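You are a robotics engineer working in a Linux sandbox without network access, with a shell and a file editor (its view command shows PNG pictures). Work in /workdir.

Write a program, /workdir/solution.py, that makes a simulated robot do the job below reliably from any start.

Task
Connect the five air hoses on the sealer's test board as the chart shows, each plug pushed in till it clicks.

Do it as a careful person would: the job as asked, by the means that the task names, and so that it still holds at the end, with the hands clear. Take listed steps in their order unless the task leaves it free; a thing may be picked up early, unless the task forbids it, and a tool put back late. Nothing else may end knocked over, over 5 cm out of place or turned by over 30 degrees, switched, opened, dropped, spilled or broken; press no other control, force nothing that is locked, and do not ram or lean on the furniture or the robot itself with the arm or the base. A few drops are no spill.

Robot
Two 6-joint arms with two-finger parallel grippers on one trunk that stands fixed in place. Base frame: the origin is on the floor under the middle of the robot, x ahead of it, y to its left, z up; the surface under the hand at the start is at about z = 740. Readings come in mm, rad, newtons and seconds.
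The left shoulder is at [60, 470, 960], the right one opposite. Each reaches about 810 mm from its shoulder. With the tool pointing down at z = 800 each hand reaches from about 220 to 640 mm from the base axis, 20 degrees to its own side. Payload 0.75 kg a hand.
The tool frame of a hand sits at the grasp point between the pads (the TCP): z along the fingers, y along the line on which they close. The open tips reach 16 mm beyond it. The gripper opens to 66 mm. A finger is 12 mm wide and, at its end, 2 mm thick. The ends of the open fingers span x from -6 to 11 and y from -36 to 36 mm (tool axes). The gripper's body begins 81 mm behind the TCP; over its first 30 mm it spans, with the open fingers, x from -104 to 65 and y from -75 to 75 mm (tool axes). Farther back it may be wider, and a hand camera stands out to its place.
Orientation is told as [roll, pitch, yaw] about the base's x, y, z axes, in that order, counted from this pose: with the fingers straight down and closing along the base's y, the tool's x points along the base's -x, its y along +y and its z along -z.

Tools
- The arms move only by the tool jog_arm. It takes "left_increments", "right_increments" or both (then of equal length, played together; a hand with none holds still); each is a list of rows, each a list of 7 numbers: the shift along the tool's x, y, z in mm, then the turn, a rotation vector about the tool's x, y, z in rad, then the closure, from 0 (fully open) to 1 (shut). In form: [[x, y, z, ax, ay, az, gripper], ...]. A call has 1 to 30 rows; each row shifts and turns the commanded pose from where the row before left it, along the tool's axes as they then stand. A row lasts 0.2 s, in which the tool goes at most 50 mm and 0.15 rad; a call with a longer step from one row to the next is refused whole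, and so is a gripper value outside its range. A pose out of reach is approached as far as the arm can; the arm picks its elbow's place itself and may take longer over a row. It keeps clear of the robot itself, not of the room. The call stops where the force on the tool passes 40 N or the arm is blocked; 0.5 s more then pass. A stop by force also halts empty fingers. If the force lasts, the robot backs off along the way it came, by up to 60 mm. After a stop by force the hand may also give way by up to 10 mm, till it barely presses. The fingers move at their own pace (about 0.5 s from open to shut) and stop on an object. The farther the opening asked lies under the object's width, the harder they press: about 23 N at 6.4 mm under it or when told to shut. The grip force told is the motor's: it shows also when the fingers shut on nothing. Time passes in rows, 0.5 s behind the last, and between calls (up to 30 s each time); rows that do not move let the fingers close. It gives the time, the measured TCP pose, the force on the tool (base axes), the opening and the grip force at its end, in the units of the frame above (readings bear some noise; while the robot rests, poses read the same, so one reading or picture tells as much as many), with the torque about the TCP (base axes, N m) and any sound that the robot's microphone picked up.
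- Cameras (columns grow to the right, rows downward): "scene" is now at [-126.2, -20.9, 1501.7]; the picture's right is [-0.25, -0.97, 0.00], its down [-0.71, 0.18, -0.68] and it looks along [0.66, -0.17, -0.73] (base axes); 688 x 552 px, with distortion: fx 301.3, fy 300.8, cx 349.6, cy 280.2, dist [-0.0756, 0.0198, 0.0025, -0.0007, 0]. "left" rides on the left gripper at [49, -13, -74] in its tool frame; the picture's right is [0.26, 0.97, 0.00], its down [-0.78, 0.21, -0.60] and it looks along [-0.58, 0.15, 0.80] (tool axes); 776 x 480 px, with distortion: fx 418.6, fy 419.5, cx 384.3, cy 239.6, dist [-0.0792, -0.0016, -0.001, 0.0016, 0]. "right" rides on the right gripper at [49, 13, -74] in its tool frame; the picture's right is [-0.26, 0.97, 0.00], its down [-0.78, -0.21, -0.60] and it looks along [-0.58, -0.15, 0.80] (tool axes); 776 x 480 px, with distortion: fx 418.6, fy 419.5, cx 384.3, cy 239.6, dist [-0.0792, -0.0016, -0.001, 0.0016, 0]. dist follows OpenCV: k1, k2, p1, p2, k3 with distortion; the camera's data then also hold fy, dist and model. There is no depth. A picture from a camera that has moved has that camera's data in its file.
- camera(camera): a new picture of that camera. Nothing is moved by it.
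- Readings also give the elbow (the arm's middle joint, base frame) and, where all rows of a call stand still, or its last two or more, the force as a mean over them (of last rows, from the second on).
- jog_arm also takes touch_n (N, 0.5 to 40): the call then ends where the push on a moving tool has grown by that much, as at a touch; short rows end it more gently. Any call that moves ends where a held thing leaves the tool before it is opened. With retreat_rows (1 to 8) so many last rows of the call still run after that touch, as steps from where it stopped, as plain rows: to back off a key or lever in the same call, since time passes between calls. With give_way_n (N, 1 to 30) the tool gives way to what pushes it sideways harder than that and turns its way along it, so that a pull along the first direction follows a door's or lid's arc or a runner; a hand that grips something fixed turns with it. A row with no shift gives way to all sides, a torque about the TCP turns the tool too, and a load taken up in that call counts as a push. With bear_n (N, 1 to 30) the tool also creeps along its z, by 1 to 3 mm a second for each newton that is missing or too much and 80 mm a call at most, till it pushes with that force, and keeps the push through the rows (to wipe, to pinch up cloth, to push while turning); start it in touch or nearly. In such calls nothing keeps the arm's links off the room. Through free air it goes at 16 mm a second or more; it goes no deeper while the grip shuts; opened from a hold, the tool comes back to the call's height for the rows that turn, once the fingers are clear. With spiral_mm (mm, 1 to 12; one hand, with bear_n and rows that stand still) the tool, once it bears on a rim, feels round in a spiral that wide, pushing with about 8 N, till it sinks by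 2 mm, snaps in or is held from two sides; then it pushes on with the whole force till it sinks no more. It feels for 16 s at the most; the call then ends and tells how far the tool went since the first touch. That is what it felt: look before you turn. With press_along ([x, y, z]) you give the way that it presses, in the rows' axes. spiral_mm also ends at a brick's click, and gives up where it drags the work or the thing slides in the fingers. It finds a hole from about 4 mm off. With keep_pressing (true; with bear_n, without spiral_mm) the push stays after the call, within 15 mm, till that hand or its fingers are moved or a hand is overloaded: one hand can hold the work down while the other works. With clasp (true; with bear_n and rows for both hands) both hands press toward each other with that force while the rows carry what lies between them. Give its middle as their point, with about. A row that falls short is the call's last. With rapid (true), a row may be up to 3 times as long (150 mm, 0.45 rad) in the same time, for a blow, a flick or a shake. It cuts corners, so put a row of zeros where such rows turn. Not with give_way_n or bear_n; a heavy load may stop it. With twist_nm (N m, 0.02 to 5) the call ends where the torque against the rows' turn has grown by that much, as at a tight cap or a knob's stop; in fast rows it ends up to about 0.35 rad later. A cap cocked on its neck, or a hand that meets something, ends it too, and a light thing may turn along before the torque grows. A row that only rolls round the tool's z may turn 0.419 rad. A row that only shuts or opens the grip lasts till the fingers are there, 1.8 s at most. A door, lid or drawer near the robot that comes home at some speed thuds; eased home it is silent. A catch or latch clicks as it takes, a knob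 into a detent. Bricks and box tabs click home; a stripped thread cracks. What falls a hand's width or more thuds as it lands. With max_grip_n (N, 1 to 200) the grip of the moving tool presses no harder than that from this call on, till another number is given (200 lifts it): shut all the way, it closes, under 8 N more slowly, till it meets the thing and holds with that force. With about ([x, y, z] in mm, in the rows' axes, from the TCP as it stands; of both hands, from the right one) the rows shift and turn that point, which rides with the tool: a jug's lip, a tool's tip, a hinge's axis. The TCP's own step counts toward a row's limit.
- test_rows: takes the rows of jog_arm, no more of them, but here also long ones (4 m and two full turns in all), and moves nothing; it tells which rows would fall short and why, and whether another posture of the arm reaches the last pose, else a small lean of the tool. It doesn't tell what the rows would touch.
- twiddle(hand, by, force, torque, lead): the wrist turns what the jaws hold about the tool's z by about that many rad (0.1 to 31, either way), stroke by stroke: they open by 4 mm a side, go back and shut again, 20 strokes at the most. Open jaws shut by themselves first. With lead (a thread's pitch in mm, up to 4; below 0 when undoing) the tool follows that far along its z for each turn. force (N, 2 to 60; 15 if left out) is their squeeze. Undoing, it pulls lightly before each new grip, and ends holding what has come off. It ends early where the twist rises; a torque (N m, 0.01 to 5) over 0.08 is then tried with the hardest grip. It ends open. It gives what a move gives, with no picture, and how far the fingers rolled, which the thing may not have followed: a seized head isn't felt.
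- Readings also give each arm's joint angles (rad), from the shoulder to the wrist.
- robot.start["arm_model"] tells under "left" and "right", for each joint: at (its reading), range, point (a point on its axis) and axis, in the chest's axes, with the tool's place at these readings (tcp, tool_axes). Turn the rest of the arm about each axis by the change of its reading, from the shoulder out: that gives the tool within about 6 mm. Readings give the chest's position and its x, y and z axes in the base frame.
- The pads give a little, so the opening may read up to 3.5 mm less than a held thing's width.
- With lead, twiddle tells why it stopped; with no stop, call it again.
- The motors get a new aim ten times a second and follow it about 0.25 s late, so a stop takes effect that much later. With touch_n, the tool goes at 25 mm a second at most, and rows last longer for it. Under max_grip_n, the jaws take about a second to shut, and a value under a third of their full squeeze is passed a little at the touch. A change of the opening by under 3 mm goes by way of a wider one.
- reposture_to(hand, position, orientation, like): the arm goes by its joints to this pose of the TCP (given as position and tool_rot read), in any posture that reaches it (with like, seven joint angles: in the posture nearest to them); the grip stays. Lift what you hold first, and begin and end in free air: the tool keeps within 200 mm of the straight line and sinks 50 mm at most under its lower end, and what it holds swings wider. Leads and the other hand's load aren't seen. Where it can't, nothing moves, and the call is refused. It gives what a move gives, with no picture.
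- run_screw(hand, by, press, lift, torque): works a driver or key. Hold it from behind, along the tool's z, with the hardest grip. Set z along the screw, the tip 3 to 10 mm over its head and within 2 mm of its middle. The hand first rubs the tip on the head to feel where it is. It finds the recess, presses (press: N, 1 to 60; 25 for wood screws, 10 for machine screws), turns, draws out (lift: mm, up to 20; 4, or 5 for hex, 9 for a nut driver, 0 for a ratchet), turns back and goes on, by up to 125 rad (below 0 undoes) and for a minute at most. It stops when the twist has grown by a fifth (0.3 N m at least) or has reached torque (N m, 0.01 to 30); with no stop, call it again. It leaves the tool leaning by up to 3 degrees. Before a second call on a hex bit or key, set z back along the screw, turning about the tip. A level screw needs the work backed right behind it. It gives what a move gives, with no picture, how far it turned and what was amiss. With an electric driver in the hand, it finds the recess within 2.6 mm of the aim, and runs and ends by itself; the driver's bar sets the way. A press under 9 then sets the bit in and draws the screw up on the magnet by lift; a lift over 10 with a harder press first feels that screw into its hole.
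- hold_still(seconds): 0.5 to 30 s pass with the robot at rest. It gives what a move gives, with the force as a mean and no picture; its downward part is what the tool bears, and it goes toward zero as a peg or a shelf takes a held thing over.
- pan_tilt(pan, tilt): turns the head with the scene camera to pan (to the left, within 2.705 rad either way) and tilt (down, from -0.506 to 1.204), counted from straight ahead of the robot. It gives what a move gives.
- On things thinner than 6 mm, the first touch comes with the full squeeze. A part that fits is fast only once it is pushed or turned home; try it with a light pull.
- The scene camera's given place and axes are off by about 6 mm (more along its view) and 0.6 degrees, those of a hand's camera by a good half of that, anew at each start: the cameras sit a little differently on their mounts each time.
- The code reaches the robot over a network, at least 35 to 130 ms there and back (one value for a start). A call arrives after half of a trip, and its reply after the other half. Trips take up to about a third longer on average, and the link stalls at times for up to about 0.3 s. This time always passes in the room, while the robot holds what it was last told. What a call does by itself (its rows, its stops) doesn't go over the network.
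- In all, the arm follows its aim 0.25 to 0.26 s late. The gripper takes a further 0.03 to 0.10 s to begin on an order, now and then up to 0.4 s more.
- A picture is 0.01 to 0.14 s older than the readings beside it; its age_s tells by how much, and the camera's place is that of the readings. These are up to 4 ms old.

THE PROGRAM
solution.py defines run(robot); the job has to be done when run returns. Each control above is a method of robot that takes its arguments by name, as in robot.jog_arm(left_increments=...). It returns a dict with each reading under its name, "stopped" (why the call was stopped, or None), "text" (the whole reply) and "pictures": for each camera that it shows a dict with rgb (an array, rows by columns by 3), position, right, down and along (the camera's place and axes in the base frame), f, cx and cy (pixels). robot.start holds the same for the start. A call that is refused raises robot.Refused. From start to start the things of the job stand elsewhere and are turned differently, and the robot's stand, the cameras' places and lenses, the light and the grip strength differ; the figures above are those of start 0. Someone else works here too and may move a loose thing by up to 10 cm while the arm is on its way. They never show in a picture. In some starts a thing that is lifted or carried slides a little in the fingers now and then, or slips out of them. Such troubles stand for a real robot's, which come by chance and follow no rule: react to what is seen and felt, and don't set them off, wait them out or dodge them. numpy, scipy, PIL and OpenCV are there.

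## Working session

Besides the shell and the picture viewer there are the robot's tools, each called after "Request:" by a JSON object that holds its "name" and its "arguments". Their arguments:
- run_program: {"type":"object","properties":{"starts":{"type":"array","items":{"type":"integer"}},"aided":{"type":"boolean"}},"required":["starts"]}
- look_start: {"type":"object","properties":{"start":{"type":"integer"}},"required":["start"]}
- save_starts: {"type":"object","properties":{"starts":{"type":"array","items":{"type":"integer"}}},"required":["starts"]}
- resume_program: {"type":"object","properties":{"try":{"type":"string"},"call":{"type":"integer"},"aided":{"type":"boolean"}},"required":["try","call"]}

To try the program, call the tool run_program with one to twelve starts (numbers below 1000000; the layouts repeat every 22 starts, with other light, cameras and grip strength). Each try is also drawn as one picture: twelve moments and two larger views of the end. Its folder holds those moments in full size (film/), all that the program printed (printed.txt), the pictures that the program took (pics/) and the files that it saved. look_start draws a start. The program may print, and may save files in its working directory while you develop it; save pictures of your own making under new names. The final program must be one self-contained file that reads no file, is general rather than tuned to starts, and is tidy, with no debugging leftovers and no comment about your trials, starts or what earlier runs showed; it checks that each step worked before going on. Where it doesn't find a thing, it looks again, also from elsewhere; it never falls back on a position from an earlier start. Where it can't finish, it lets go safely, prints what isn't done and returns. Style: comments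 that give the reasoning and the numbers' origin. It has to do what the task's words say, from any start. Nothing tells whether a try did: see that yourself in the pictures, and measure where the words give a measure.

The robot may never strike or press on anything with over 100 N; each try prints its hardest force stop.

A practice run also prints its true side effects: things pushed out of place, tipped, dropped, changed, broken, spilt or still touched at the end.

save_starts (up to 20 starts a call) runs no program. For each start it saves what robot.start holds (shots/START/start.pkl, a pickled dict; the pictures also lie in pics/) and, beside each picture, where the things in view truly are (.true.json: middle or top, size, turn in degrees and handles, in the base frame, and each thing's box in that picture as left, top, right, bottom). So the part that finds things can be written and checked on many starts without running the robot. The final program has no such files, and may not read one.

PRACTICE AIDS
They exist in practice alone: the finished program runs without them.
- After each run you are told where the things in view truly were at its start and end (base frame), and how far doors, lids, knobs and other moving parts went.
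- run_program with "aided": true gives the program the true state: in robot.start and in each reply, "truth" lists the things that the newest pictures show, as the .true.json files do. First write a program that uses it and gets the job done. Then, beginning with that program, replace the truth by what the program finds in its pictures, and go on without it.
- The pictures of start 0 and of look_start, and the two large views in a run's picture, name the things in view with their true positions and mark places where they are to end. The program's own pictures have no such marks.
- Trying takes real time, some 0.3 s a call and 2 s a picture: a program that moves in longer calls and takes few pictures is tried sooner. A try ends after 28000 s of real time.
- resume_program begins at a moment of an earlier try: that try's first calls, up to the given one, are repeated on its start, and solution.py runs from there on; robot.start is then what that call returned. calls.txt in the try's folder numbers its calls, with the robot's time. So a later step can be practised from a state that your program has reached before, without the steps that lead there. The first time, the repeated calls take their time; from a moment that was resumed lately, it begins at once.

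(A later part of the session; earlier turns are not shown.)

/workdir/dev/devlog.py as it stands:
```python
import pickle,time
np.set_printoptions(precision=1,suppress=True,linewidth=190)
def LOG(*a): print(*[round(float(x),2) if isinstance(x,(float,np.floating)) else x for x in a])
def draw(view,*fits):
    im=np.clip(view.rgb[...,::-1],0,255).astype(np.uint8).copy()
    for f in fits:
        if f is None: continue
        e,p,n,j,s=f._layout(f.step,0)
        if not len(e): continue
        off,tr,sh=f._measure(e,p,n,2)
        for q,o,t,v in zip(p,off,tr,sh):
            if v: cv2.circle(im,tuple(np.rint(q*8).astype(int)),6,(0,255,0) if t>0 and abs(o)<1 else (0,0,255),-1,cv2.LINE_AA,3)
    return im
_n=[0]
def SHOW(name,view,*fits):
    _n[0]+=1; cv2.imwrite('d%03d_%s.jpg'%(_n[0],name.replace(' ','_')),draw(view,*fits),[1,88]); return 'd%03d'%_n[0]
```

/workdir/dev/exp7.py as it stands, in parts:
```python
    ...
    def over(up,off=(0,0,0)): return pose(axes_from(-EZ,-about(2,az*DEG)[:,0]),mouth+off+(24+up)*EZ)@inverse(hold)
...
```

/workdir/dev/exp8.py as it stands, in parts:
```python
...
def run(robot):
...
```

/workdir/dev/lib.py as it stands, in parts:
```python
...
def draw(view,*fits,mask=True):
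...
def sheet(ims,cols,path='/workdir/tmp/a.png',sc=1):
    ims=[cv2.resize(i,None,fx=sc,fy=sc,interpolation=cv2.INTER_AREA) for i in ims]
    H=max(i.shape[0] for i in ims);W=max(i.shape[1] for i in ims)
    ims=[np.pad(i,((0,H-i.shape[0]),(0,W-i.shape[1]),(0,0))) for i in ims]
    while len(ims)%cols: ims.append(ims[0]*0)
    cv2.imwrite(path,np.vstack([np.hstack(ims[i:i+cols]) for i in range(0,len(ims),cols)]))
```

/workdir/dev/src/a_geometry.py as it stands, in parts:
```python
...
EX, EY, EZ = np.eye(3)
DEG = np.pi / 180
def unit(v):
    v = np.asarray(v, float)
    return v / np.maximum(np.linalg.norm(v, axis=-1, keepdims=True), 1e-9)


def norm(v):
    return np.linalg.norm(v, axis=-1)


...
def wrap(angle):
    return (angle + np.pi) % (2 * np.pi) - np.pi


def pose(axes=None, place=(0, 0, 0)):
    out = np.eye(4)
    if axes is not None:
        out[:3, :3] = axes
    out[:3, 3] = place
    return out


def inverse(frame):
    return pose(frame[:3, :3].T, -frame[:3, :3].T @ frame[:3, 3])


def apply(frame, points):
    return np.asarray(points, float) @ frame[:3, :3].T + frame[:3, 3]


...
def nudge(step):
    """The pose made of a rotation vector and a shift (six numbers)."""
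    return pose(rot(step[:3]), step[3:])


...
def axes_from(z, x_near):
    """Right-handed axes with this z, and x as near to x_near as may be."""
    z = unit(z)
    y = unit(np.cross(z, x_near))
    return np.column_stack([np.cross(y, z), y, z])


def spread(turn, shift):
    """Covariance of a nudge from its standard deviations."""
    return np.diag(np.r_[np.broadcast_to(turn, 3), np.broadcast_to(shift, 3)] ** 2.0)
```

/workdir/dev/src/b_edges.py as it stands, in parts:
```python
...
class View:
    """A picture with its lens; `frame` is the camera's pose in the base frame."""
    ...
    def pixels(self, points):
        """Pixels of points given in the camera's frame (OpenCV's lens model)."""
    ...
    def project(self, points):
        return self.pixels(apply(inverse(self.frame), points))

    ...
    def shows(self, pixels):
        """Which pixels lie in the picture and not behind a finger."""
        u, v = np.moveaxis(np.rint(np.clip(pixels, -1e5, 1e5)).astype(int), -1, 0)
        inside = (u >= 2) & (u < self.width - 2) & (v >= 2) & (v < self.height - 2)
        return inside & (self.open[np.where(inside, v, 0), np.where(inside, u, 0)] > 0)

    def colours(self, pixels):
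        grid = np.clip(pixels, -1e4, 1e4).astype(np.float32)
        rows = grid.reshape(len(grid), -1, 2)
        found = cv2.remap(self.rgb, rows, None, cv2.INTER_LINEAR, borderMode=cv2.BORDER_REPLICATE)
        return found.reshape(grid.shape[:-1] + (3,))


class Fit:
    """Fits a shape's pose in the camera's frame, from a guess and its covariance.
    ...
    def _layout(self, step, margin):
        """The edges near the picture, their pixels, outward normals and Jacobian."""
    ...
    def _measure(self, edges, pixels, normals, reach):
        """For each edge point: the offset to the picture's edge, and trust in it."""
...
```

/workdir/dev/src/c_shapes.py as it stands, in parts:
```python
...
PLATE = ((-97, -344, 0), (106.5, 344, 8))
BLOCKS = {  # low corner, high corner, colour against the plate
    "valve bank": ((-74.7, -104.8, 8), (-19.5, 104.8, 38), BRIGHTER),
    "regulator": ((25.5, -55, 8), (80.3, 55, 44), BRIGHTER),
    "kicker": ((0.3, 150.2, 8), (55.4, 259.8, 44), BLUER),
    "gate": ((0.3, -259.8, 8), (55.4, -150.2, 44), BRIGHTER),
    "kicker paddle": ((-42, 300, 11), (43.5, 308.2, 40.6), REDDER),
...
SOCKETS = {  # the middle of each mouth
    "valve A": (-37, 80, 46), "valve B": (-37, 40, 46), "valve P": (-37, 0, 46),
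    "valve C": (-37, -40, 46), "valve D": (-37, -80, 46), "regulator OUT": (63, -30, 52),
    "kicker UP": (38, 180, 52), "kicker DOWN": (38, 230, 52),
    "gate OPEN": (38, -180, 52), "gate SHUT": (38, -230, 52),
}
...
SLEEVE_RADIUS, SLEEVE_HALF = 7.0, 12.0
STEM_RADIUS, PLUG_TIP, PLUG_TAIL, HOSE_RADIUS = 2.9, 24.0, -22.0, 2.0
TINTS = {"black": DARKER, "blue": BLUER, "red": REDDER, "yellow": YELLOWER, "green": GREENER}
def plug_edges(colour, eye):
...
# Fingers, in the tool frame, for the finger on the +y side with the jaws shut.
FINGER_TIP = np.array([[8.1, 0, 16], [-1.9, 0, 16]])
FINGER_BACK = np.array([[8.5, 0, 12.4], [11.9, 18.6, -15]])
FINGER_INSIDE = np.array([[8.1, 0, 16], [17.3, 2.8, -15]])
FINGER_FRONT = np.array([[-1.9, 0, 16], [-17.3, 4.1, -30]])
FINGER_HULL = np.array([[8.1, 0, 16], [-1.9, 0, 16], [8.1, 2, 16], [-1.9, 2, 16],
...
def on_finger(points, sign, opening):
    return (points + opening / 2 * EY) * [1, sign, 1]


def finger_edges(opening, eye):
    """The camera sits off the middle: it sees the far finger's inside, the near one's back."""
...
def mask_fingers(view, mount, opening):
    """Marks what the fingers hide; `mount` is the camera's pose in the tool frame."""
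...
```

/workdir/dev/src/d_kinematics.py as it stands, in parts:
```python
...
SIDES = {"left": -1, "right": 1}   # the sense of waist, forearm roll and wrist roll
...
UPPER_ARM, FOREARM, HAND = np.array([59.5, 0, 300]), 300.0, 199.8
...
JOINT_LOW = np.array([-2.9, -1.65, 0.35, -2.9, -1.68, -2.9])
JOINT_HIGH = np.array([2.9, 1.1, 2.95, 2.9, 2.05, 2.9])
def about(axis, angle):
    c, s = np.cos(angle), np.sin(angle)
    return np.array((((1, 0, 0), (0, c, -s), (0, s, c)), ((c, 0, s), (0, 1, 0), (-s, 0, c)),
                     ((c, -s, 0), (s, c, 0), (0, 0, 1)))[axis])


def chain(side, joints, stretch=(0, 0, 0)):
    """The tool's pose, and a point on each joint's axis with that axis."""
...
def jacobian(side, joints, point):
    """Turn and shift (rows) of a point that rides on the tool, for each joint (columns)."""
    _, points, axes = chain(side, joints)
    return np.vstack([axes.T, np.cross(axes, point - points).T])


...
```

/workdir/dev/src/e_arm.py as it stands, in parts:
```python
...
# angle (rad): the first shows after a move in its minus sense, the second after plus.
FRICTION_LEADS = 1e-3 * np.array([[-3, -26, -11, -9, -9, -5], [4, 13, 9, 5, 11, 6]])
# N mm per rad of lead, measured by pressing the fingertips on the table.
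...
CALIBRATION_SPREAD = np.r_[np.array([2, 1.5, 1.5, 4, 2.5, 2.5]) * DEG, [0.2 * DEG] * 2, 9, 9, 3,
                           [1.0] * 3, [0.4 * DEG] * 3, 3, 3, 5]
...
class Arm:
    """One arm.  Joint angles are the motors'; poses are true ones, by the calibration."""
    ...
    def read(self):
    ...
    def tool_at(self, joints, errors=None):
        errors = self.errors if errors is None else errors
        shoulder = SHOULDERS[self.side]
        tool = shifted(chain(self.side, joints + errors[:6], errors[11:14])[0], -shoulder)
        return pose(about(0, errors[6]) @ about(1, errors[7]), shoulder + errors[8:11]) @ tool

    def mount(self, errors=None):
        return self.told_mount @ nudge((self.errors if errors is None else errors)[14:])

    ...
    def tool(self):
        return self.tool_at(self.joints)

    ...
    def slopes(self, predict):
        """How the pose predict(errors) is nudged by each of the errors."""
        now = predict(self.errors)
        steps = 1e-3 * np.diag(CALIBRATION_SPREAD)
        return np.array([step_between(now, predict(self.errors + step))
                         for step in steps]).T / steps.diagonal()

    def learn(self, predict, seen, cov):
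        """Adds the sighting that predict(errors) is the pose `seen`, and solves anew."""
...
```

```bash
cd /workdir && python - <<'E'
s=open('dev/src/e_arm.py').read()
s=s.replace("[[-3, -26, -11, -9, -9, -5], [4, 13, 9, 5, 11, 6]]","[[-3.5, -35, -17, -9, -8, -6], [3.5, 3, 3, 5, 11, 5]]")
open('dev/src/e_arm.py','w').write(s)
E
cat >> dev/devlog.py <<'E'
def NOTE(r):
    x=[l for l in r['text'].split('\n') if not l.startswith(('left_','right_','chest','head','time')) and 'joints allow' not in l]
    if x: LOG('   note',r['time_s'],x)
E
cat > dev/src/f_bench.py <<'E'


# ---------------------------------------------------------------------------
# Keeping clear: the hand is a cloud of points, and what it may hit are boxes.
# ---------------------------------------------------------------------------

FAR = 5000
TABLE_Z = 740.0
TABLE_FRONT, TABLE_SIDE = -300, 620   # the table's edges, in the board frame
# The chart leans back from just behind the plate; it may stand anywhere along it.
CHART_STEPS = [((x, -FAR, 0), (FAR, FAR, z)) for x, z in ((112, 50), (132, 110), (160, 280))]
BOARD_FITTINGS = [((32, 6, 44), (74, 48, 57)),          # the gauge
                  ((-20, -92, 8), (4, 54, 37)),         # the solenoids
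                  ((20, 260, 8), (36, 300, 32)), ((20, -300, 8), (36, -260, 32))]   # piston rods
# The robot's platform and its arms' feet, in the base frame, as test_rows shows them.
ROBOT_BODY = np.array([((-FAR, -FAR, -FAR), (175, FAR, 833)),
                       ((-FAR, 370, 0), (150, 570, 990)), ((-FAR, -570, 0), (150, -370, 990))])

# Cuts through a finger (z, its two sides in x, its inside and back in y) and the
# boxes of rail, camera, motor and the block beside it, in the tool frame.
FINGER_CUTS = np.array([[-75, -20, 22, 6, 26], [-48, -23, 28, 5, 26], [-34, -18, 22, 4, 22],
                        [-15, -11, 15, 3, 18], [16, -1.9, 8.1, 0, 2]])
HAND_BOXES = [((-35, -75, -103), (33, 75, -75)), ((33, -24, -92), (65, 24, -70)),
              ((-45, -30, -230), (35, 30, -103)), ((-108, -25, -145), (-55, 25, -95))]
FOREARM_RADIUS = 35


def box_surface(low, high, spacing=14):
    lines = [np.linspace(a, b, int((b - a) / spacing) + 2) for a, b in zip(low, high)]
    points = np.array(list(itertools.product(*lines)))
    return points[np.any((points == low) | (points == high), 1)]


def finger_surface():
    levels = np.r_[16, 12, np.arange(7, -76, -8)]
    back, front, inner, outer = (np.interp(levels, FINGER_CUTS[:, 0], c) for c in FINGER_CUTS.T[1:])
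    return np.concatenate([np.c_[x, y, levels]
                           for x in (back, (back + front) / 2, front) for y in (inner, outer)])


HAND_BODY = np.concatenate([box_surface(*box) for box in HAND_BOXES])
FINGER_SURFACE = finger_surface()


def fingers_at(opening):
    return np.concatenate([on_finger(FINGER_SURFACE, sign, opening) for sign in (1, -1)])


def gaps(points, boxes):
    """For each point, how far it is at least from the nearest box; below 0 inside."""
    points, boxes = points.T.astype(np.float32)[:, None], boxes.T.astype(np.float32)[..., None]
    return np.maximum(boxes[:, 0] - points, points - boxes[:, 1]).max(0).min(0)


class Bench:
    """The table with the board, and the plugs that are seated in it."""

    def __init__(self, board):
        self.board, self.to_board = board, inverse(board)
        self.seated = set()
        boxes = [((-FAR, -FAR, -FAR), (FAR, FAR, 0)), PLATE, *CHART_STEPS, *BOARD_FITTINGS]
        boxes += [block[:2] for block in BLOCKS.values()]
        boxes += [(np.add(mouth, (-9, -9, -8)), np.add(mouth, (9, 9, 0))) for mouth in SOCKETS.values()]
        self.solid = np.array(boxes, float)
        self.with_hoses = self.solid

    def add_plug(self, socket):
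        self.seated.add(socket)
        plug = np.add(SOCKETS[socket], [[(-7, -7, 0), (7, 7, SLEEVE_HALF - PLUG_TAIL)]])
        self.solid = np.concatenate([self.solid, plug])
        # A hose rises some 30 mm from its plug before it bends over.
        self.with_hoses = np.concatenate([self.with_hoses, plug + [(0, 0, 0), (0, 0, 30)]])

    def gaps(self, points, hoses=False):
        return gaps(apply(self.to_board, points), self.with_hoses if hoses else self.solid)

    def room(self, arm, joints, opening, hold=None, hoses=False):
        """How much room the arm has to spare in this posture.

        The fingertips may go right up to things; the rest keeps up to 7 mm off,
        as an error of a degree or two in the hand's lean moves it that much."""
        tool, (told, pivots, _) = arm.tool_at(joints), chain(arm.side, joints)
        points = np.concatenate([fingers_at(opening), HAND_BODY])
        margin = np.minimum(7, 0.1 * (16 - points[:, 2]) - 2)
        if hold is not None:
            points = np.concatenate([points, apply(hold, np.outer([0, 12, PLUG_TIP], EZ))])
            margin = np.r_[margin, SLEEVE_RADIUS, SLEEVE_RADIUS, 0]
        stand = arm.errors[8:11]
        forearm = np.linspace(pivots[2], tool[:3, 3] - HAND * tool[:3, 2], 8)
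        # The robot shuns its own body by its readings, and truly meets it by the calibration.
        nearest = np.min([self.gaps(apply(tool, points), hoses),
                          gaps(apply(tool, points) - stand, ROBOT_BODY),
                          gaps(apply(told, points), ROBOT_BODY)], 0)
        return min((nearest - margin).min(), self.gaps(forearm).min() - FOREARM_RADIUS)

    def route(self, arm, goal, via=(), tether=None):
        """A clear path of joint angles to the goal, by way of the places (x, y) in `via`.

        `tether` is a point, and how far from it the hand may go."""
        opening = max(arm.opening, arm.jaws)
        first, last = arm.tool[:3, 3], arm.tool_at(goal)[:3, 3]
        needed = min(10, *(self.room(arm, q, opening, arm.hold) - 3 for q in (arm.joints, goal)))
        best, lowest = None, np.inf
        for rise, unbend in itertools.product((0, 35, 70, 120, 180), (0, 1)):
            top = max(first[2], last[2]) + rise
            corners = np.array([first, *([*place[:2], top] for place in (first, *via, last)), last])
            path = path_along(arm, corners, goal, unbend)
            cost = rise + 20 * np.abs(np.diff([arm.joints, *path], axis=0)).sum()
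            for joints in path:
                if cost >= lowest or self.room(arm, joints, opening, arm.hold) < needed:
                    break
                cost += 2 * max(0, 25 - self.room(arm, joints, opening, arm.hold, hoses=True))
                if tether:
                    cost += 5 * max(0, norm(arm.tool_at(joints)[:3, 3] - tether[0]) - tether[1])
            else:
                if cost < lowest:
                    best, lowest = path, cost
        return best


def path_along(arm, corners, goal, unbend):
    """Joint angles that take the TCP up, across and down through these corners.

    The wrist's joints turn evenly on the way across, so no singular posture makes
    them spin, and the three big joints keep the TCP on its line.  With `unbend`
    the wrist straightens meanwhile, and the hand swings less widely."""
    legs = norm(np.diff(corners, axis=0)) + 1e-3
    across = np.r_[0, 0, np.cumsum(legs[1:-1]) / legs[1:-1].sum(), 1]
    turn = goal - arm.joints
    sweep = np.abs(turn[3:]).max() + unbend * abs(goal[4] + arm.joints[4])
    joints, path = arm.joints.copy(), []
    for k, leg in enumerate(legs):
        count = int(np.ceil(max(leg / 35, sweep * (across[k + 1] - across[k]) / 0.13) - 0.05))
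        for part in np.linspace(0, 1, count + 1)[1:]:
            share = across[k] + part * (across[k + 1] - across[k])
            joints[3:] = (arm.joints + share * turn)[3:]
            joints[4] *= 1 - unbend * np.sin(np.pi * share)
            for _ in range(3):
                place = arm.tool_at(joints)[:3, 3]
                rows = jacobian(arm.side, joints + arm.errors[:6], place)[3:, :3]
                miss = corners[k] + part * (corners[k + 1] - corners[k]) - place
                change = np.linalg.solve(rows.T @ rows + 900 * np.eye(3), rows.T @ miss)
                joints[:3] = np.clip(joints[:3] + np.clip(change, -0.1, 0.1),
                                     JOINT_LOW[:3], JOINT_HIGH[:3])
            path.append(joints.copy())
    return path + list(np.linspace(joints, goal, 2 + int(np.abs(goal - joints).max() / 0.06))[1:])
E
cat > dev/t16.py <<'E'
from lib import *
def LOG(*a): pass
TRUE={15:(485,70),8:(585,-130),12:(535,-30),5:(535,-80)}
out=[];C={}
for s in TRUE:
    log=pickle.load(open('/workdir/runs/008_start%d/log.pkl'%s,'rb')); B=pose(None,[*TRUE[s],740])
    it=json.load(open(glob.glob('/workdir/shots/%d/pics/*scene*.true.json'%s)[0]))['things']
    P=[(e['name'].split()[0],np.array(e['centre'])) for e in it if 'plug' in e['name']]
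    for h in SIDES:
        a=Arm.__new__(Arm); a.side=h; a.errors=np.zeros(20); a.error_cov=np.diag(CALIBRATION_SPREAD**2); a.sightings=[]
        L=[l for l in log if l[0]==h]; a.told_mount=L[0][2]; sh=[]
        def view(q,p):
            v=View(p); v.frame=a.tool_at(q)@a.mount(); mask_fingers(v,a.mount(),66); return v
        for _,q,_,p in L[2:-1]+L[1:2]:
            v=view(q,p); pred=lambda e,q=q:a.tool_at(q,e)@a.mount(e)
            S=a.slopes(pred); cov=S@a.error_cov@S.T+spread(.3*DEG,1.5)
            f=Fit(v,board_edges,inverse(v.frame)@B,cov*1.5,np.eye(4)).run(); sh.append(round(f.share,2))
            if f.share>.4: a.learn(pred,B@inverse(f.frame),f.cov*4+spread(.05*DEG,.3))
        v=View(L[0][3]); v.rgb=np.mean([View(l[3]).rgb for l in L],0)
        f=Fit(v,lambda eye:finger_edges(66,eye),inverse(a.mount()),spread(.3*DEG,3),np.eye(4)).run(); a.learn(a.mount,inverse(f.frame),f.cov*4+spread(.1*DEG,.4))
        print(s,h,np.array(sh),'fing %.2f'%f.share,f.step[3:].round(1),(a.errors/np.r_[[DEG]*8,[1]*6,[DEG]*3,1,1,1]).round(1)[[0,1,2,3,4,5,8,9,10,17,18,19]])
        for _,q,_,p in L:
            v=view(q,p); out.append((s,h,p,v.frame,a.mount(),B,P))
            grey=np.median(v.rgb[v.open>0],0)
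            for c,x in P+[('orange',apply(B,[0,304,40])),('orange',apply(B,[20,-304,40]))]:
                px=v.project(x+np.array([[0,0,2],[3,0,2],[-3,0,2],[0,6,2],[0,-6,2.]]))
                if v.shows(px).all():
                    l=np.log(np.median(v.colours(px),0)/grey*100+8); C.setdefault(c,[]).append(np.r_[l-l.mean(),l.mean()-np.log(108),np.arctan2(np.sqrt(3)*(l[1]-l[2]),2*l[0]-l[1]-l[2])/DEG,norm(l-l.mean())])
for c in C: print(c,len(C[c]),np.median(C[c],0),'lo',np.percentile(C[c],5,0)[3:],'hi',np.percentile(C[c],95,0)[3:])
pickle.dump(out,open('/workdir/tmp/views.pkl','wb'))
E
cd dev && python t16.py
```

```text
15 left [0.79 0.69 0.78 0.61 0.81 0.81 0.69 0.79] fing 0.73 [-2.6  0.6 -7.3] [ 0.9 -0.1  0.4 -2.4  0.3 -0.8  5.3 -0.6  1.   1.7  0.   5.1]
15 right [0.75 0.69 0.74 0.61 0.79 0.82 0.68 0.81] fing 0.67 [ 3.3  0.7 -6.2] [  1.3  -0.5   0.   -3.6  -3.6   1.5 -11.9  -1.   -2.9  -2.2  -3.1   3.2]
8 left [0.81 0.54 0.79 0.47 0.86 0.81 0.61 0.82] fing 0.71 [-1.5  0.5 -5.3] [ 1.   0.1 -0.  -4.1 -2.3 -1.  -8.  -4.9 -1.   0.7  0.7  1.5]
8 right [0.76 0.69 0.71 0.61 0.78 0.77 0.81 0.78] fing 0.73 [-0.6 -0.6  1.2] [ 0.5  0.2 -0.2 -1.4 -1.3 -0.1 -1.9 -0.  -0.8 -1.9  2.4  4.5]
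12 left [0.77 0.64 0.79 0.63 0.81 0.84 0.69 0.73] fing 0.71 [-2.3  1.1 -6.4] [ 0.  -0.4  1.4  0.2 -0.4  1.   5.9  0.   2.3 -2.3 -2.2  5.9]
12 right [0.77 0.56 0.71 0.6  0.79 0.8  0.77 0.78] fing 0.66 [ 2.7  0.2 -5.9] [-0.5  0.1 -0.6  1.4 -0.   1.5 -2.3 -0.9 -0.5  1.2 -4.3  1.5]
5 left [0.8  0.54 0.89 0.65 0.85 0.86 0.63 0.81] fing 0.64 [-3.4  0.6 -7. ] [-0.4 -0.2 -0.1  2.5 -3.3  4.2 -9.6  6.2 -0.9  0.1 -0.4  7.9]
5 right [0.72 0.63 0.7  0.58 0.82 0.81 0.77 0.73] fing 0.62 [-0.5 -0.8  0.1] [-0.8 -0.1 -0.4  2.8  0.7 -0.6  3.9 -2.7 -2.   0.6 -2.3 -1.8]
black 48 [  -0.02   -0.01    0.04   -0.59 -125.56    0.05] lo [  -0.86 -150.25    0.01] hi [-0.4   7.87  0.08]
blue 35 [  -0.53    0.04    0.51   -0.16 -153.53    0.74] lo [  -0.28 -155.78    0.63] hi [  -0.06 -150.48    0.84]
orange 44 [ 0.83  0.03 -0.88 -0.3  31.95  1.21] lo [-0.44  2.83  0.07] hi [ 0.52 36.83  1.44]
yellow 19 [ 0.48  0.3  -0.78 -0.06 52.2   0.97] lo [-0.18 50.88  0.77] hi [ 0.13 53.31  1.09]
green 32 [ -0.32   0.38  -0.07  -0.28 140.02   0.5 ] lo [ -0.4  134.76   0.39] hi [ -0.08 142.32   0.57]
red 23 [ 0.65 -0.31 -0.33 -0.39  1.13  0.8 ] lo [-0.52 -1.55  0.64] hi [-0.04  2.27  0.9 ]
```

```bash
cd /workdir && cat > dev/t17.py <<'E'
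from lib import *
V=pickle.load(open('/workdir/tmp/views.pkl','rb')); ims=[]
for s,h in ((15,'right'),(8,'right'),(12,'left'),(5,'right')):
    L=[x for x in V if x[0]==s and x[1]==h]; v=View(L[0][2]); v.rgb=np.mean([View(l[2]).rgb for l in L],0)
    f=Fit(v,lambda eye:finger_edges(66,eye),inverse(L[0][4]),spread(.3*DEG,3),np.eye(4)).run()
    print(s,h,v.focal,v.centre,v.dist)
    v.rgb*=1.7; ims.append(draw(v,f)[80:])
sheet(ims,2)
E
cd dev && python t17.py
```

```text
15 right [418.6 419.5] [384.3 239.6] [-0.08 -0.   -0.    0.    0.  ]
8 right [418.6 419.5] [384.3 239.6] [-0.08 -0.   -0.    0.    0.  ]
12 left [418.6 419.5] [384.3 239.6] [-0.08 -0.   -0.    0.    0.  ]
5 right [418.6 419.5] [384.3 239.6] [-0.08 -0.   -0.    0.    0.  ]
```

View /workdir/tmp/a.png

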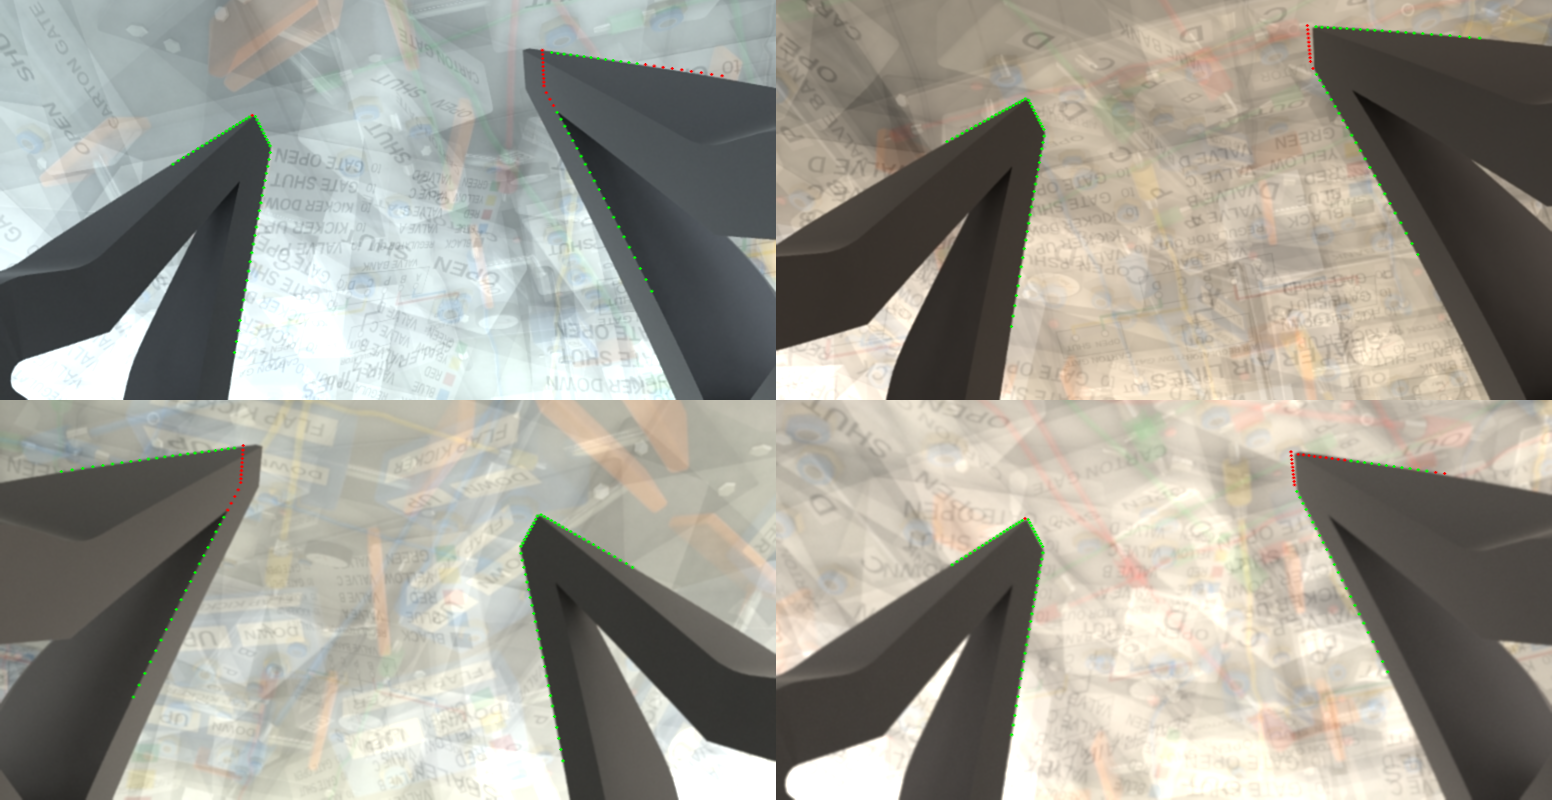

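```bash
cd /workdir/dev && sed -i 's/^        v=View(L\[0\]\[3\]); v.rgb=np.mean/        M[s,h]=(a.mount(),np.sqrt(a.error_cov.diagonal()[14:])); v=View(L[0][3]); v.rgb=np.mean/; s/^out=\[\];C={}/out=[];C={};M={}/; s/; a.learn(a.mount,inverse(f.frame).*$//' t16.py && echo "pickle.dump(M,open('/workdir/tmp/mounts.pkl','wb'))" >> t16.py && python t16.py >/dev/null && cat > t17.py <<'E'
from lib import *
import lib
from scipy.optimize import least_squares
V=pickle.load(open('/workdir/tmp/views.pkl','rb')); M=pickle.load(open('/workdir/tmp/mounts.pkl','rb')); ims=[]; S=[]
def silhouette(views):
    greys=np.sort([v.rgb.mean(2) for v in views],0); grey=greys[len(views)//2:].mean(0)
    logs=(40*np.log(grey+1)).astype(np.uint8)
    level=np.exp(cv2.threshold(logs,0,255,cv2.THRESH_OTSU)[0]/40)
    return np.repeat(200*np.clip(grey/level,.9,1.3)[...,None],3,2).astype(np.float32)-150
for (s,h),(m,sd) in M.items():
    L=[x for x in V if x[0]==s and x[1]==h]; v=View(L[0][2]); v.rgb=silhouette([View(l[2]) for l in L[1:8]])
    f=Fit(v,lambda eye:finger_edges(66,eye),inverse(m),spread(.3*DEG,3),np.eye(4)).run()
    print(s,h,'%.2f'%f.share,f.step[:3]/DEG,f.step[3:],sd[3:]); ims.append(draw(v,f)[80:])
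    b=(v.rgb[...,0]>70).astype(np.uint8); d=cv2.distanceTransform(b,2,0)-cv2.distanceTransform(1-b,2,0); d-=.5*np.sign(d)
    v.rgb=np.repeat(cv2.GaussianBlur(d,(0,0),1)[...,None],3,2); S.append((v,m,f.step))
sheet(ims,3,sc=.6)
from scipy.ndimage import map_coordinates
def res(x):
    r=[]; tip=np.array([[8.1+x[0],x[1],16],[-1.9+x[2],x[1],16]])
    for k,(v,m,_) in enumerate(S):
        st=x[9+6*k:15+6*k]; F=nudge(st)@inverse(m); r.append(st/np.r_[[.15*DEG]*3,.8,.8,1.2])
        for sign in (1,-1):
            near=sign*m[1,3]>0
            up=np.array([[8.5+x[3],0,12.4],[11.9+x[4],18.6,-15]]) if near else np.array([tip[0],[17.3+x[5],2.8,-15]])
            fr=np.array([tip[1]+[0,x[8]*near,0],[-17.3+x[6],4.1+x[7],-30]])
            for e in (tip,up,fr):
                p=v.pixels(apply(F,on_finger(e[0]+np.linspace(.12,.88,6)[:,None]*(e[1]-e[0]),sign,66))); r.append(map_coordinates(v.rgb[...,0],p.T[::-1],order=1)/.7)
    return np.concatenate(r+[x[:9]/3])
o=least_squares(res,np.r_[np.zeros(9),np.concatenate([s[2] for s in S])],x_scale=np.r_[np.ones(9),np.tile([.01]*3+[1]*3,8)],diff_step=None,jac=lambda x:np.array([(res(x+d)-res(x-d))/2/d.max() for d in np.diag(np.r_[np.ones(9),np.tile([.01]*3+[1]*3,8)]*.05)]).T)
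print(o.x[:9],np.std(o.fun)); print(o.x[9:].reshape(-1,6)*[57,57,57,1,1,1])
E
python t17.py
```

```text
15 left 0.73 [ 0.12 -0.46  0.76] [ 0.94 -1.15  0.52] [0.51 0.73 0.89]
15 right 0.66 [ 0.06  0.14 -0.53] [ 0.3  -1.19  1.23] [0.63 0.91 0.95]
8 left 0.72 [0.24 0.15 0.1 ] [-0.01 -0.31  0.85] [1.08 1.11 1.13]
8 right 0.77 [ 0.17  0.45 -0.75] [-0.67 -0.62  1.09] [0.54 0.75 0.91]
12 left 0.74 [-0.   -0.41  0.94] [ 1.17 -0.72  0.31] [0.73 0.86 0.95]
12 right 0.66 [-0.04 -0.13 -0.21] [ 0.5  -0.9   0.15] [0.6  0.77 0.91]
5 left 0.68 [0.43 0.21 0.04] [-1.38 -0.15 -0.33] [0.8  0.99 1.03]
5 right 0.69 [-0.12  0.35 -0.77] [-0.68 -0.77 -0.29] [0.55 0.74 0.9 ]
[ 0.56  0.06  0.38  1.73  1.29  0.3  -0.5   0.29 -0.17] 0.5473298091864159
[[-0.03 -0.04  0.02 -0.19 -0.51  0.06]
 [ 0.14 -0.05 -0.02  0.91 -0.32  0.91]
 [ 0.01 -0.1   0.2   0.38 -0.47  0.98]
 [-0.04  0.01  0.04  0.49  0.05  0.42]
 [-0.07 -0.01  0.15  0.06  0.11 -0.09]
 [-0.04  0.   -0.19  0.31 -0.51  0.15]
 [ 0.14 -0.13  0.12 -0.88 -0.36 -0.25]
 [-0.07 -0.01 -0.18  0.24  0.1  -0.52]]
```

View /workdir/tmp/a.png

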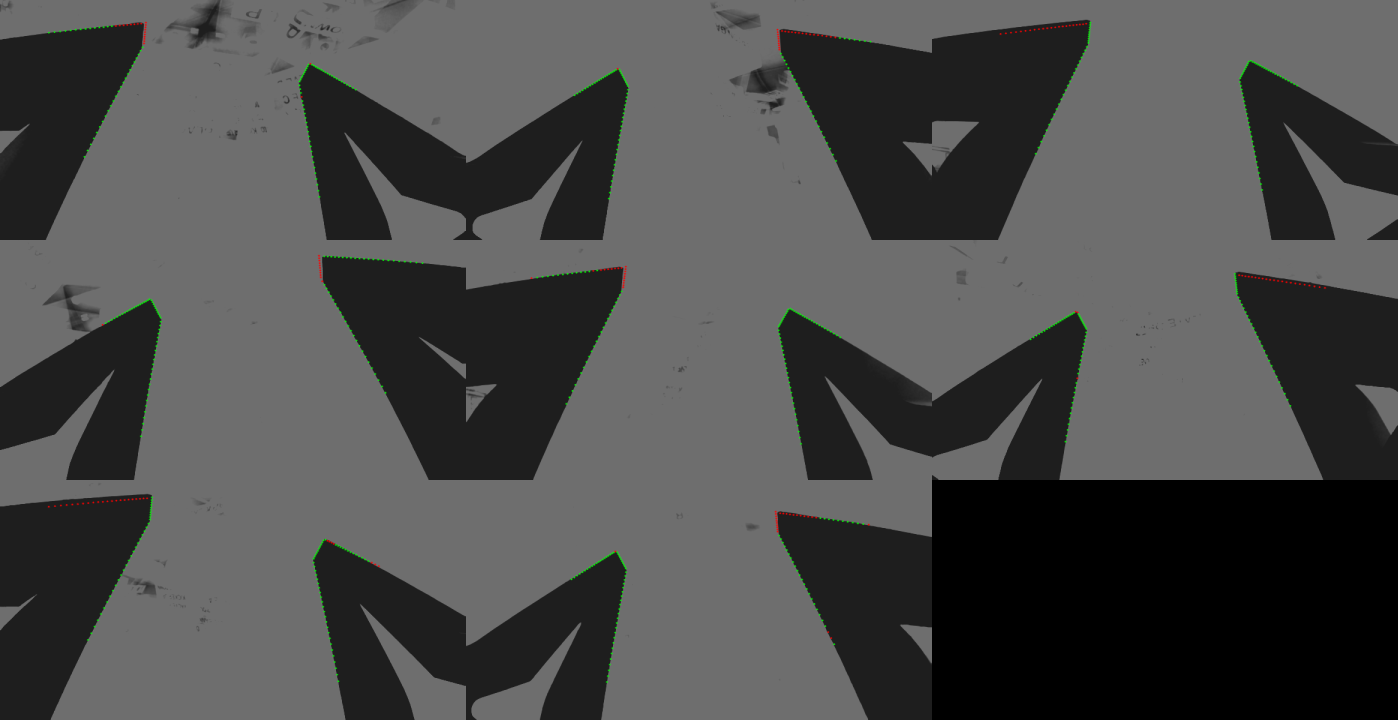

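```bash
cd /workdir/dev && python - <<'E'
s=open('src/c_shapes.py').read()
s=s.replace("FINGER_TIP = np.array([[8.1, 0, 16], [-1.9, 0, 16]])","FINGER_TIP = np.array([[8.7, 0, 16], [-1.5, 0, 16]])")
s=s.replace("[[8.5, 0, 12.4], [11.9, 18.6, -15]]","[[10.2, 0, 12.4], [13.2, 18.6, -15]]")
s=s.replace("[[8.1, 0, 16], [17.3, 2.8, -15]]","[[8.7, 0, 16], [17.6, 2.8, -15]]")
s=s.replace("[[-1.9, 0, 16], [-17.3, 4.1, -30]]","[[-1.5, 0, 16], [-17.8, 4.3, -30]]")
open('src/c_shapes.py','w').write(s)
E
cat > src/g_finding.py <<'E'


# ---------------------------------------------------------------------------
# Finding the board and the plugs.
# ---------------------------------------------------------------------------

BOARD_SHARE = 0.4   # a true fit finds over 45 % of the board's edges, a false one under 35 %
PLUG_SHARE = 0.33
# Hues of the log colours; orange, the paddles' colour, is there to be told from red.
HUES = {"red": 1 * DEG, "orange": 31 * DEG, "yellow": 52 * DEG, "green": 140 * DEG,
        "blue": -153 * DEG}
CELL = 1.5   # mm per cell of the table's map
MAP = np.stack(np.meshgrid(np.arange(TABLE_FRONT - 15, 125, CELL),
                           np.arange(-TABLE_SIDE - 15, TABLE_SIDE + 15, CELL), 0, indexing="ij"),
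               -1)[:, :, 0]


def find_board(view):
    """The board's pose from a picture of the scene camera, or None."""
    def near(guess, turn, shift):
        cov = spread([0.006, 0.006, turn], [shift, shift, 6])
        return Fit(view, board_edges, inverse(view.frame) @ guess, cov).run(2)

    rough = max((near(pose(None, [x, y, TABLE_Z]), 4 * DEG, 35)
                 for x in (450, 550, 650) for y in range(-300, 301, 100)), key=lambda fit: fit.score)
    fit = near(view.frame @ rough.frame, DEG, 5)
    SHOW('scene', view, fit)
    if fit.share < BOARD_SHARE:
        return None
    found = view.frame @ fit.frame
    return pose(axes_from(EZ, found[:3, 0]), [*found[:2, 3], TABLE_Z])


def finger_silhouette(views):
    """What stays dark in all of a hand's pictures, as a picture: its fingers."""
    grey = np.sort([view.rgb.mean(2) for view in views], 0)[len(views) // 2:].mean(0)
    logs = (40 * np.log(grey + 1)).astype(np.uint8)
    level = np.exp(cv2.threshold(logs, 0, 255, cv2.THRESH_OTSU)[0] / 40)
    return np.dstack([200 * np.clip(grey / level, 0.9, 1.3)] * 3).astype(np.float32)


def log_colours(view, pixels):
    """Log colours against the picture's median, which is the grey of table or plate."""
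    grey = np.median(view.rgb[::4, ::4][view.open[::4, ::4] > 0], 0)
    return np.log(view.colours(pixels) / grey + 0.08)


def likeness(logs, colour):
    """How much log colours are like a hose's colour, from 0 to 1."""
    red, green, blue = np.moveaxis(logs, -1, 0)
    chroma = (2 * red - green - blue) / np.sqrt(6) + 1j * (green - blue) / np.sqrt(2)
    vivid = np.clip(np.abs(chroma) / 0.2 - 0.7, 0, 1)   # green, the palest, has 0.4 or more
    if colour == "black":
        return 1 - vivid
    nearest = np.argmin([np.abs(wrap(np.angle(chroma) - hue)) for hue in HUES.values()], 0)
    return vivid * (nearest == list(HUES).index(colour))


def patch_mean(plane, heading, along, across):
    """The mean of a map over a rectangle (two ranges, mm) that lies by each cell."""
    x, y = np.mgrid[-16:17, -16:17] * CELL
    u, v = x * np.cos(heading) + y * np.sin(heading), y * np.cos(heading) - x * np.sin(heading)
    kernel = (u >= along[0]) & (u <= along[1]) & (v >= across[0]) & (v <= across[1])
    return cv2.filter2D(plane, -1, (kernel / kernel.sum()).astype(np.float32))


def sleeve_marks(view, board, colour, level):
    """Places and headings at which the picture, laid flat on a level, looks like a sleeve."""
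    places = apply(board, MAP + level * EZ)
    pixels = view.project(places)
    logs = log_colours(view, pixels)
    like, bright = likeness(logs, colour).astype(np.float32), logs.mean(2)
    headings, answers = np.arange(12) * np.pi / 12, []
    for heading in headings:
        sleeve = patch_mean(like, heading, (-11, 11), (-5.5, 5.5))
        if colour == "black":   # as dark as the plate, so it is told by the steel at its ends
            ends = np.minimum(*(patch_mean(bright, heading, along, (-2.5, 2.5))
                                for along in ((14, 21), (-21, -14))))
            answers.append(sleeve ** 2 * (ends - patch_mean(bright, heading, (-11, 11), (-5.5, 5.5))))
        else:
            sides = sum(patch_mean(like, heading, (-11, 11), across) for across in ((9, 14), (-14, -9)))
            answers.append(sleeve - 0.7 * sides - 0.25)   # a bare hose covers about 0.35
    answer = np.max(answers, 0) * cv2.erode(view.shows(pixels).astype(np.uint8), np.ones((9, 9)))
    peaks = np.argwhere((answer > 0.22) & (answer == cv2.dilate(answer, np.ones((15, 15)))))
    return [(places[cell], headings[np.argmax([a[cell] for a in answers])])
            for cell in sorted(map(tuple, peaks), key=lambda cell: -answer[cell])]


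def lying(place, heading):
    """The pose of a plug that lies flat; its x axis points up."""
    return pose(axes_from([np.cos(heading), np.sin(heading), 0], EZ), place)


def fit_plug(view, colour, guess, cov):
    """Fits a plug near a pose in the base frame; `found` tells whether one is there."""
    fit = Fit(view, lambda eye: plug_edges(colour, eye), inverse(view.frame) @ guess, cov).run()
    fit.pose = view.frame @ fit.frame
    pixels = view.pixels(apply(fit.frame, np.outer(np.linspace(-8, 8, 9), EZ)))
    fit.found = fit.share > PLUG_SHARE and likeness(log_colours(view, pixels), colour).mean() > 0.4
    return fit


def fit_loose_plug(view, colour, guess, cov):
    """The same for a plug that may lie either way round, and must be in full view."""
    fit = max((fit_plug(view, colour, guess @ pose(about(0, turn)), cov) for turn in (0, np.pi)),
              key=lambda fit: fit.score)
    fit.pose[:3, :3] = axes_from(fit.pose[:3, 2], EZ)
    axis = np.outer(np.linspace(PLUG_TAIL, PLUG_TIP, 10), EZ)
    fit.found = fit.found and view.shows(view.project(apply(fit.pose, axis))).mean() > 0.75
    return fit


def loose_plugs(view, bench, colour, level=SLEEVE_RADIUS):
    """The fits of the plugs of this colour that lie near a level over the table."""
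    marks = [lying(place, heading) for place, heading in sleeve_marks(view, bench.board, colour, level)
             if bench.gaps(place[None] + 8 * EZ)[0] > 2]
    fits = [fit_loose_plug(view, colour, mark, spread([0.15, 0.08, 0.001], [5, 2.5, 2.5]))
            for mark in marks[:6]]
    ALL.extend(fits)
    return [fit for fit in fits if fit.found]
E
cat > t18.py <<'E'
from lib import *
import lib
lib.ALL=ALL=[]
V=pickle.load(open('/workdir/tmp/views.pkl','rb')); ims=[];T=[];F=[];t=time.time();miss=0
def crop(v,x,txt,f=None):
    im=np.pad(draw(v,f,mask=False),((60,60),(60,60),(0,0))); u,w=np.clip(v.project(x).astype(int),0,[775,479]); c=cv2.resize(im[w:w+120,u:u+120],None,fx=1.3,fy=1.3); cv2.putText(c,txt,(1,12),0,.42,(0,255,255),1); ims.append(c)
for s,h,p,frame,m,B,P in V:
    v=View(p); v.frame=frame; mask_fingers(v,m,66); b=Bench(B)
    for c in TINTS:
        ALL.clear(); loose_plugs(v,b,c); X=[x for k,x in P if k==c]; got=set()
        for f in ALL:
            d=[norm(f.pose[:3,3]-x) for x in X]; k=np.argmin(d)
            if d[k]<20:
                ok=len(X)<2 or f.pose[:3,2]@(X[k]-X[1-k])>0
                if f.found: got.add(k); T.append((c,f.share,ok,*(f.pose[:3,3]-X[k])))
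                if f.found and not ok: crop(v,X[k],'flip %s %.2f'%(c,f.share),f)
            elif f.found and not (s==15 and c=='yellow'): F.append((c,round(f.share,2))); crop(v,f.pose[:3,3],'FP %s %.2f'%(c,f.share),f)
        for k,x in enumerate(X):
            if k not in got and v.shows(v.project(x+np.array([[10,25,0],[-10,25,0],[10,-25,0],[-10,-25,0],[0,0,0]]))).all(): miss+=1; crop(v,x,'miss %d %s'%(s,c))
print(time.time()-t,'miss',miss,'FP',len(F))
for c in TINTS:
    A=np.array([x[1:] for x in T if x[0]==c],float); print(c,len(A),np.percentile(A[:,0],[0,10,50]),'flips',(1-A[:,1]).sum(),A[:,2:].mean(0),A[:,2:].std(0))
sheet(ims[:60],10)
E
python t18.py
```

```text
208.38162207603455 miss 11 FP 71
black 35 [0.36 0.45 0.56] flips 3.0 [ 3.8   1.03 -6.24] [1.88 4.36 3.01]
blue 49 [0.52 0.65 0.68] flips 7.0 [ 3.8   0.48 -4.29] [0.77 2.39 1.46]
red 41 [0.59 0.62 0.73] flips 0.0 [ 3.23 -0.85 -4.66] [1.06 2.13 1.5 ]
yellow 35 [0.62 0.68 0.73] flips 0.0 [ 2.83  1.36 -4.14] [0.87 2.82 1.36]
green 33 [0.59 0.62 0.66] flips 0.0 [ 3.51 -0.51 -4.77] [1.19 2.37 1.86]
```

View /workdir/tmp/a.png

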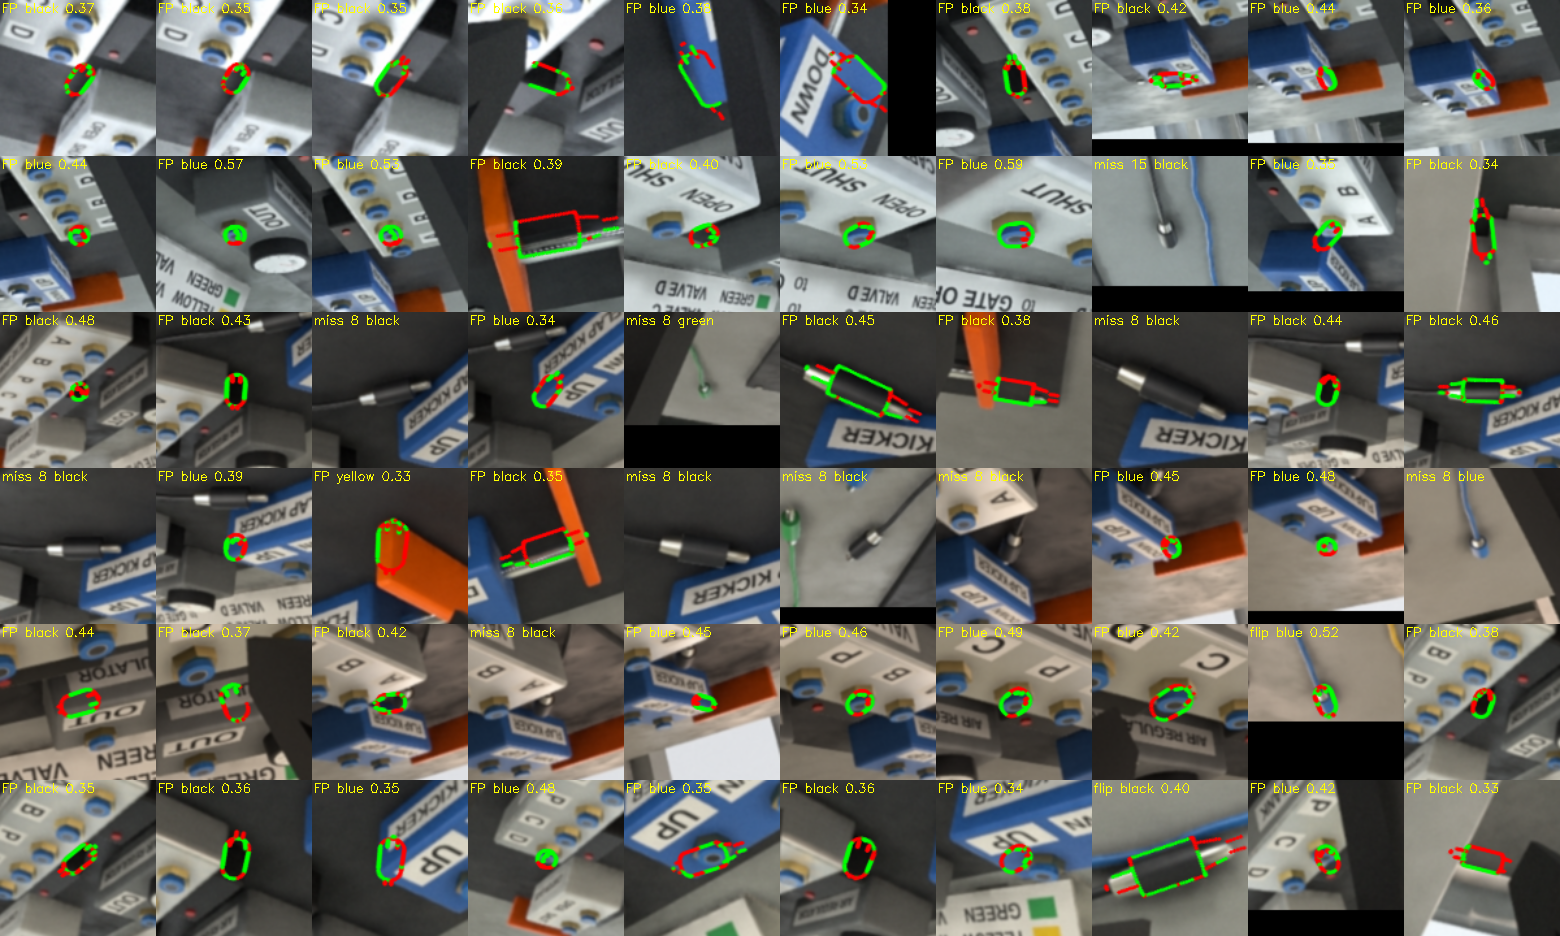

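```bash
cd /workdir/dev && cat > t19.py <<'E'
from lib import *
import lib
lib.ALL=ALL=[]
V=pickle.load(open('/workdir/tmp/views.pkl','rb')); R={}
U,W=np.meshgrid(np.arange(-36,32,.1),np.arange(-11,11,.1))
for s,h,p,frame,m,B,P in V:
    v=View(p); v.frame=frame; mask_fingers(v,m,66)
    for c,x in P:
        o=[y for k,y in P if k==c and y is not x]
        d=frame[:3,3]-x
        if x[2]!=747 or not o or norm(d)>330 or unit(d)[2]<.75 or abs(unit(d)[1])>.45 or not v.shows(v.project(x+np.array([[10,30,0],[-10,-30,0],[-10,30,0],[10,-30,0]]))).all(): continue
        w=x-o[0]; f=fit_plug(v,c,lying(x+[3.5,0,0],np.arctan2(w[1],w[0])),spread([.2,.001,.001],[.001,3,3]))
        if f.share<.45: continue
        e,px,n,j,sl=f._layout(f.step,0); off,tr,sh=f._measure(e,px,n,3); mm=off*f.frame[2,3]/419
        side=(e['round']>6)&(tr>.4); end=(np.abs(np.abs(e['at'][:,2])-12)<.01)&(np.abs(n@unit(v.project(apply(f.pose,EZ))-v.project(f.pose[:3,3])))>.9)&(tr>.4)
        R.setdefault(c,[]).append((norm(d),np.mean(mm[side]),np.mean(mm[end]),v.colours(v.project(apply(f.pose,np.stack([0*U,W,U],-1)))),abs(unit(d)[1])))
for c in R: print(c,np.array([r[:3] for r in sorted(R[c],key=lambda r:r[0])]).T)
sheet([np.clip(1.4*np.mean([r[3] for r in sorted(R[c],key=lambda r:r[0]+400*r[4])[:3]],0),0,255)[...,::-1].astype(np.uint8) for c in R],2)
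E
python t19.py
```

```text
blue [[227.38 234.81 266.46 282.01]
 [ -0.17  -0.15  -0.11  -0.09]
 [ -0.64   0.01  -0.36  -0.09]]
black [[216.28 229.49]
 [ -0.44  -0.43]
 [ -0.19  -0.19]]
red [[213.27 246.55 291.73]
 [ -0.07  -0.09  -0.13]
 [ -0.68   0.08  -0.18]]
green [[219.05 221.47 225.24]
 [ -0.12  -0.15  -0.17]
 [ -0.35  -0.01  -0.34]]
```

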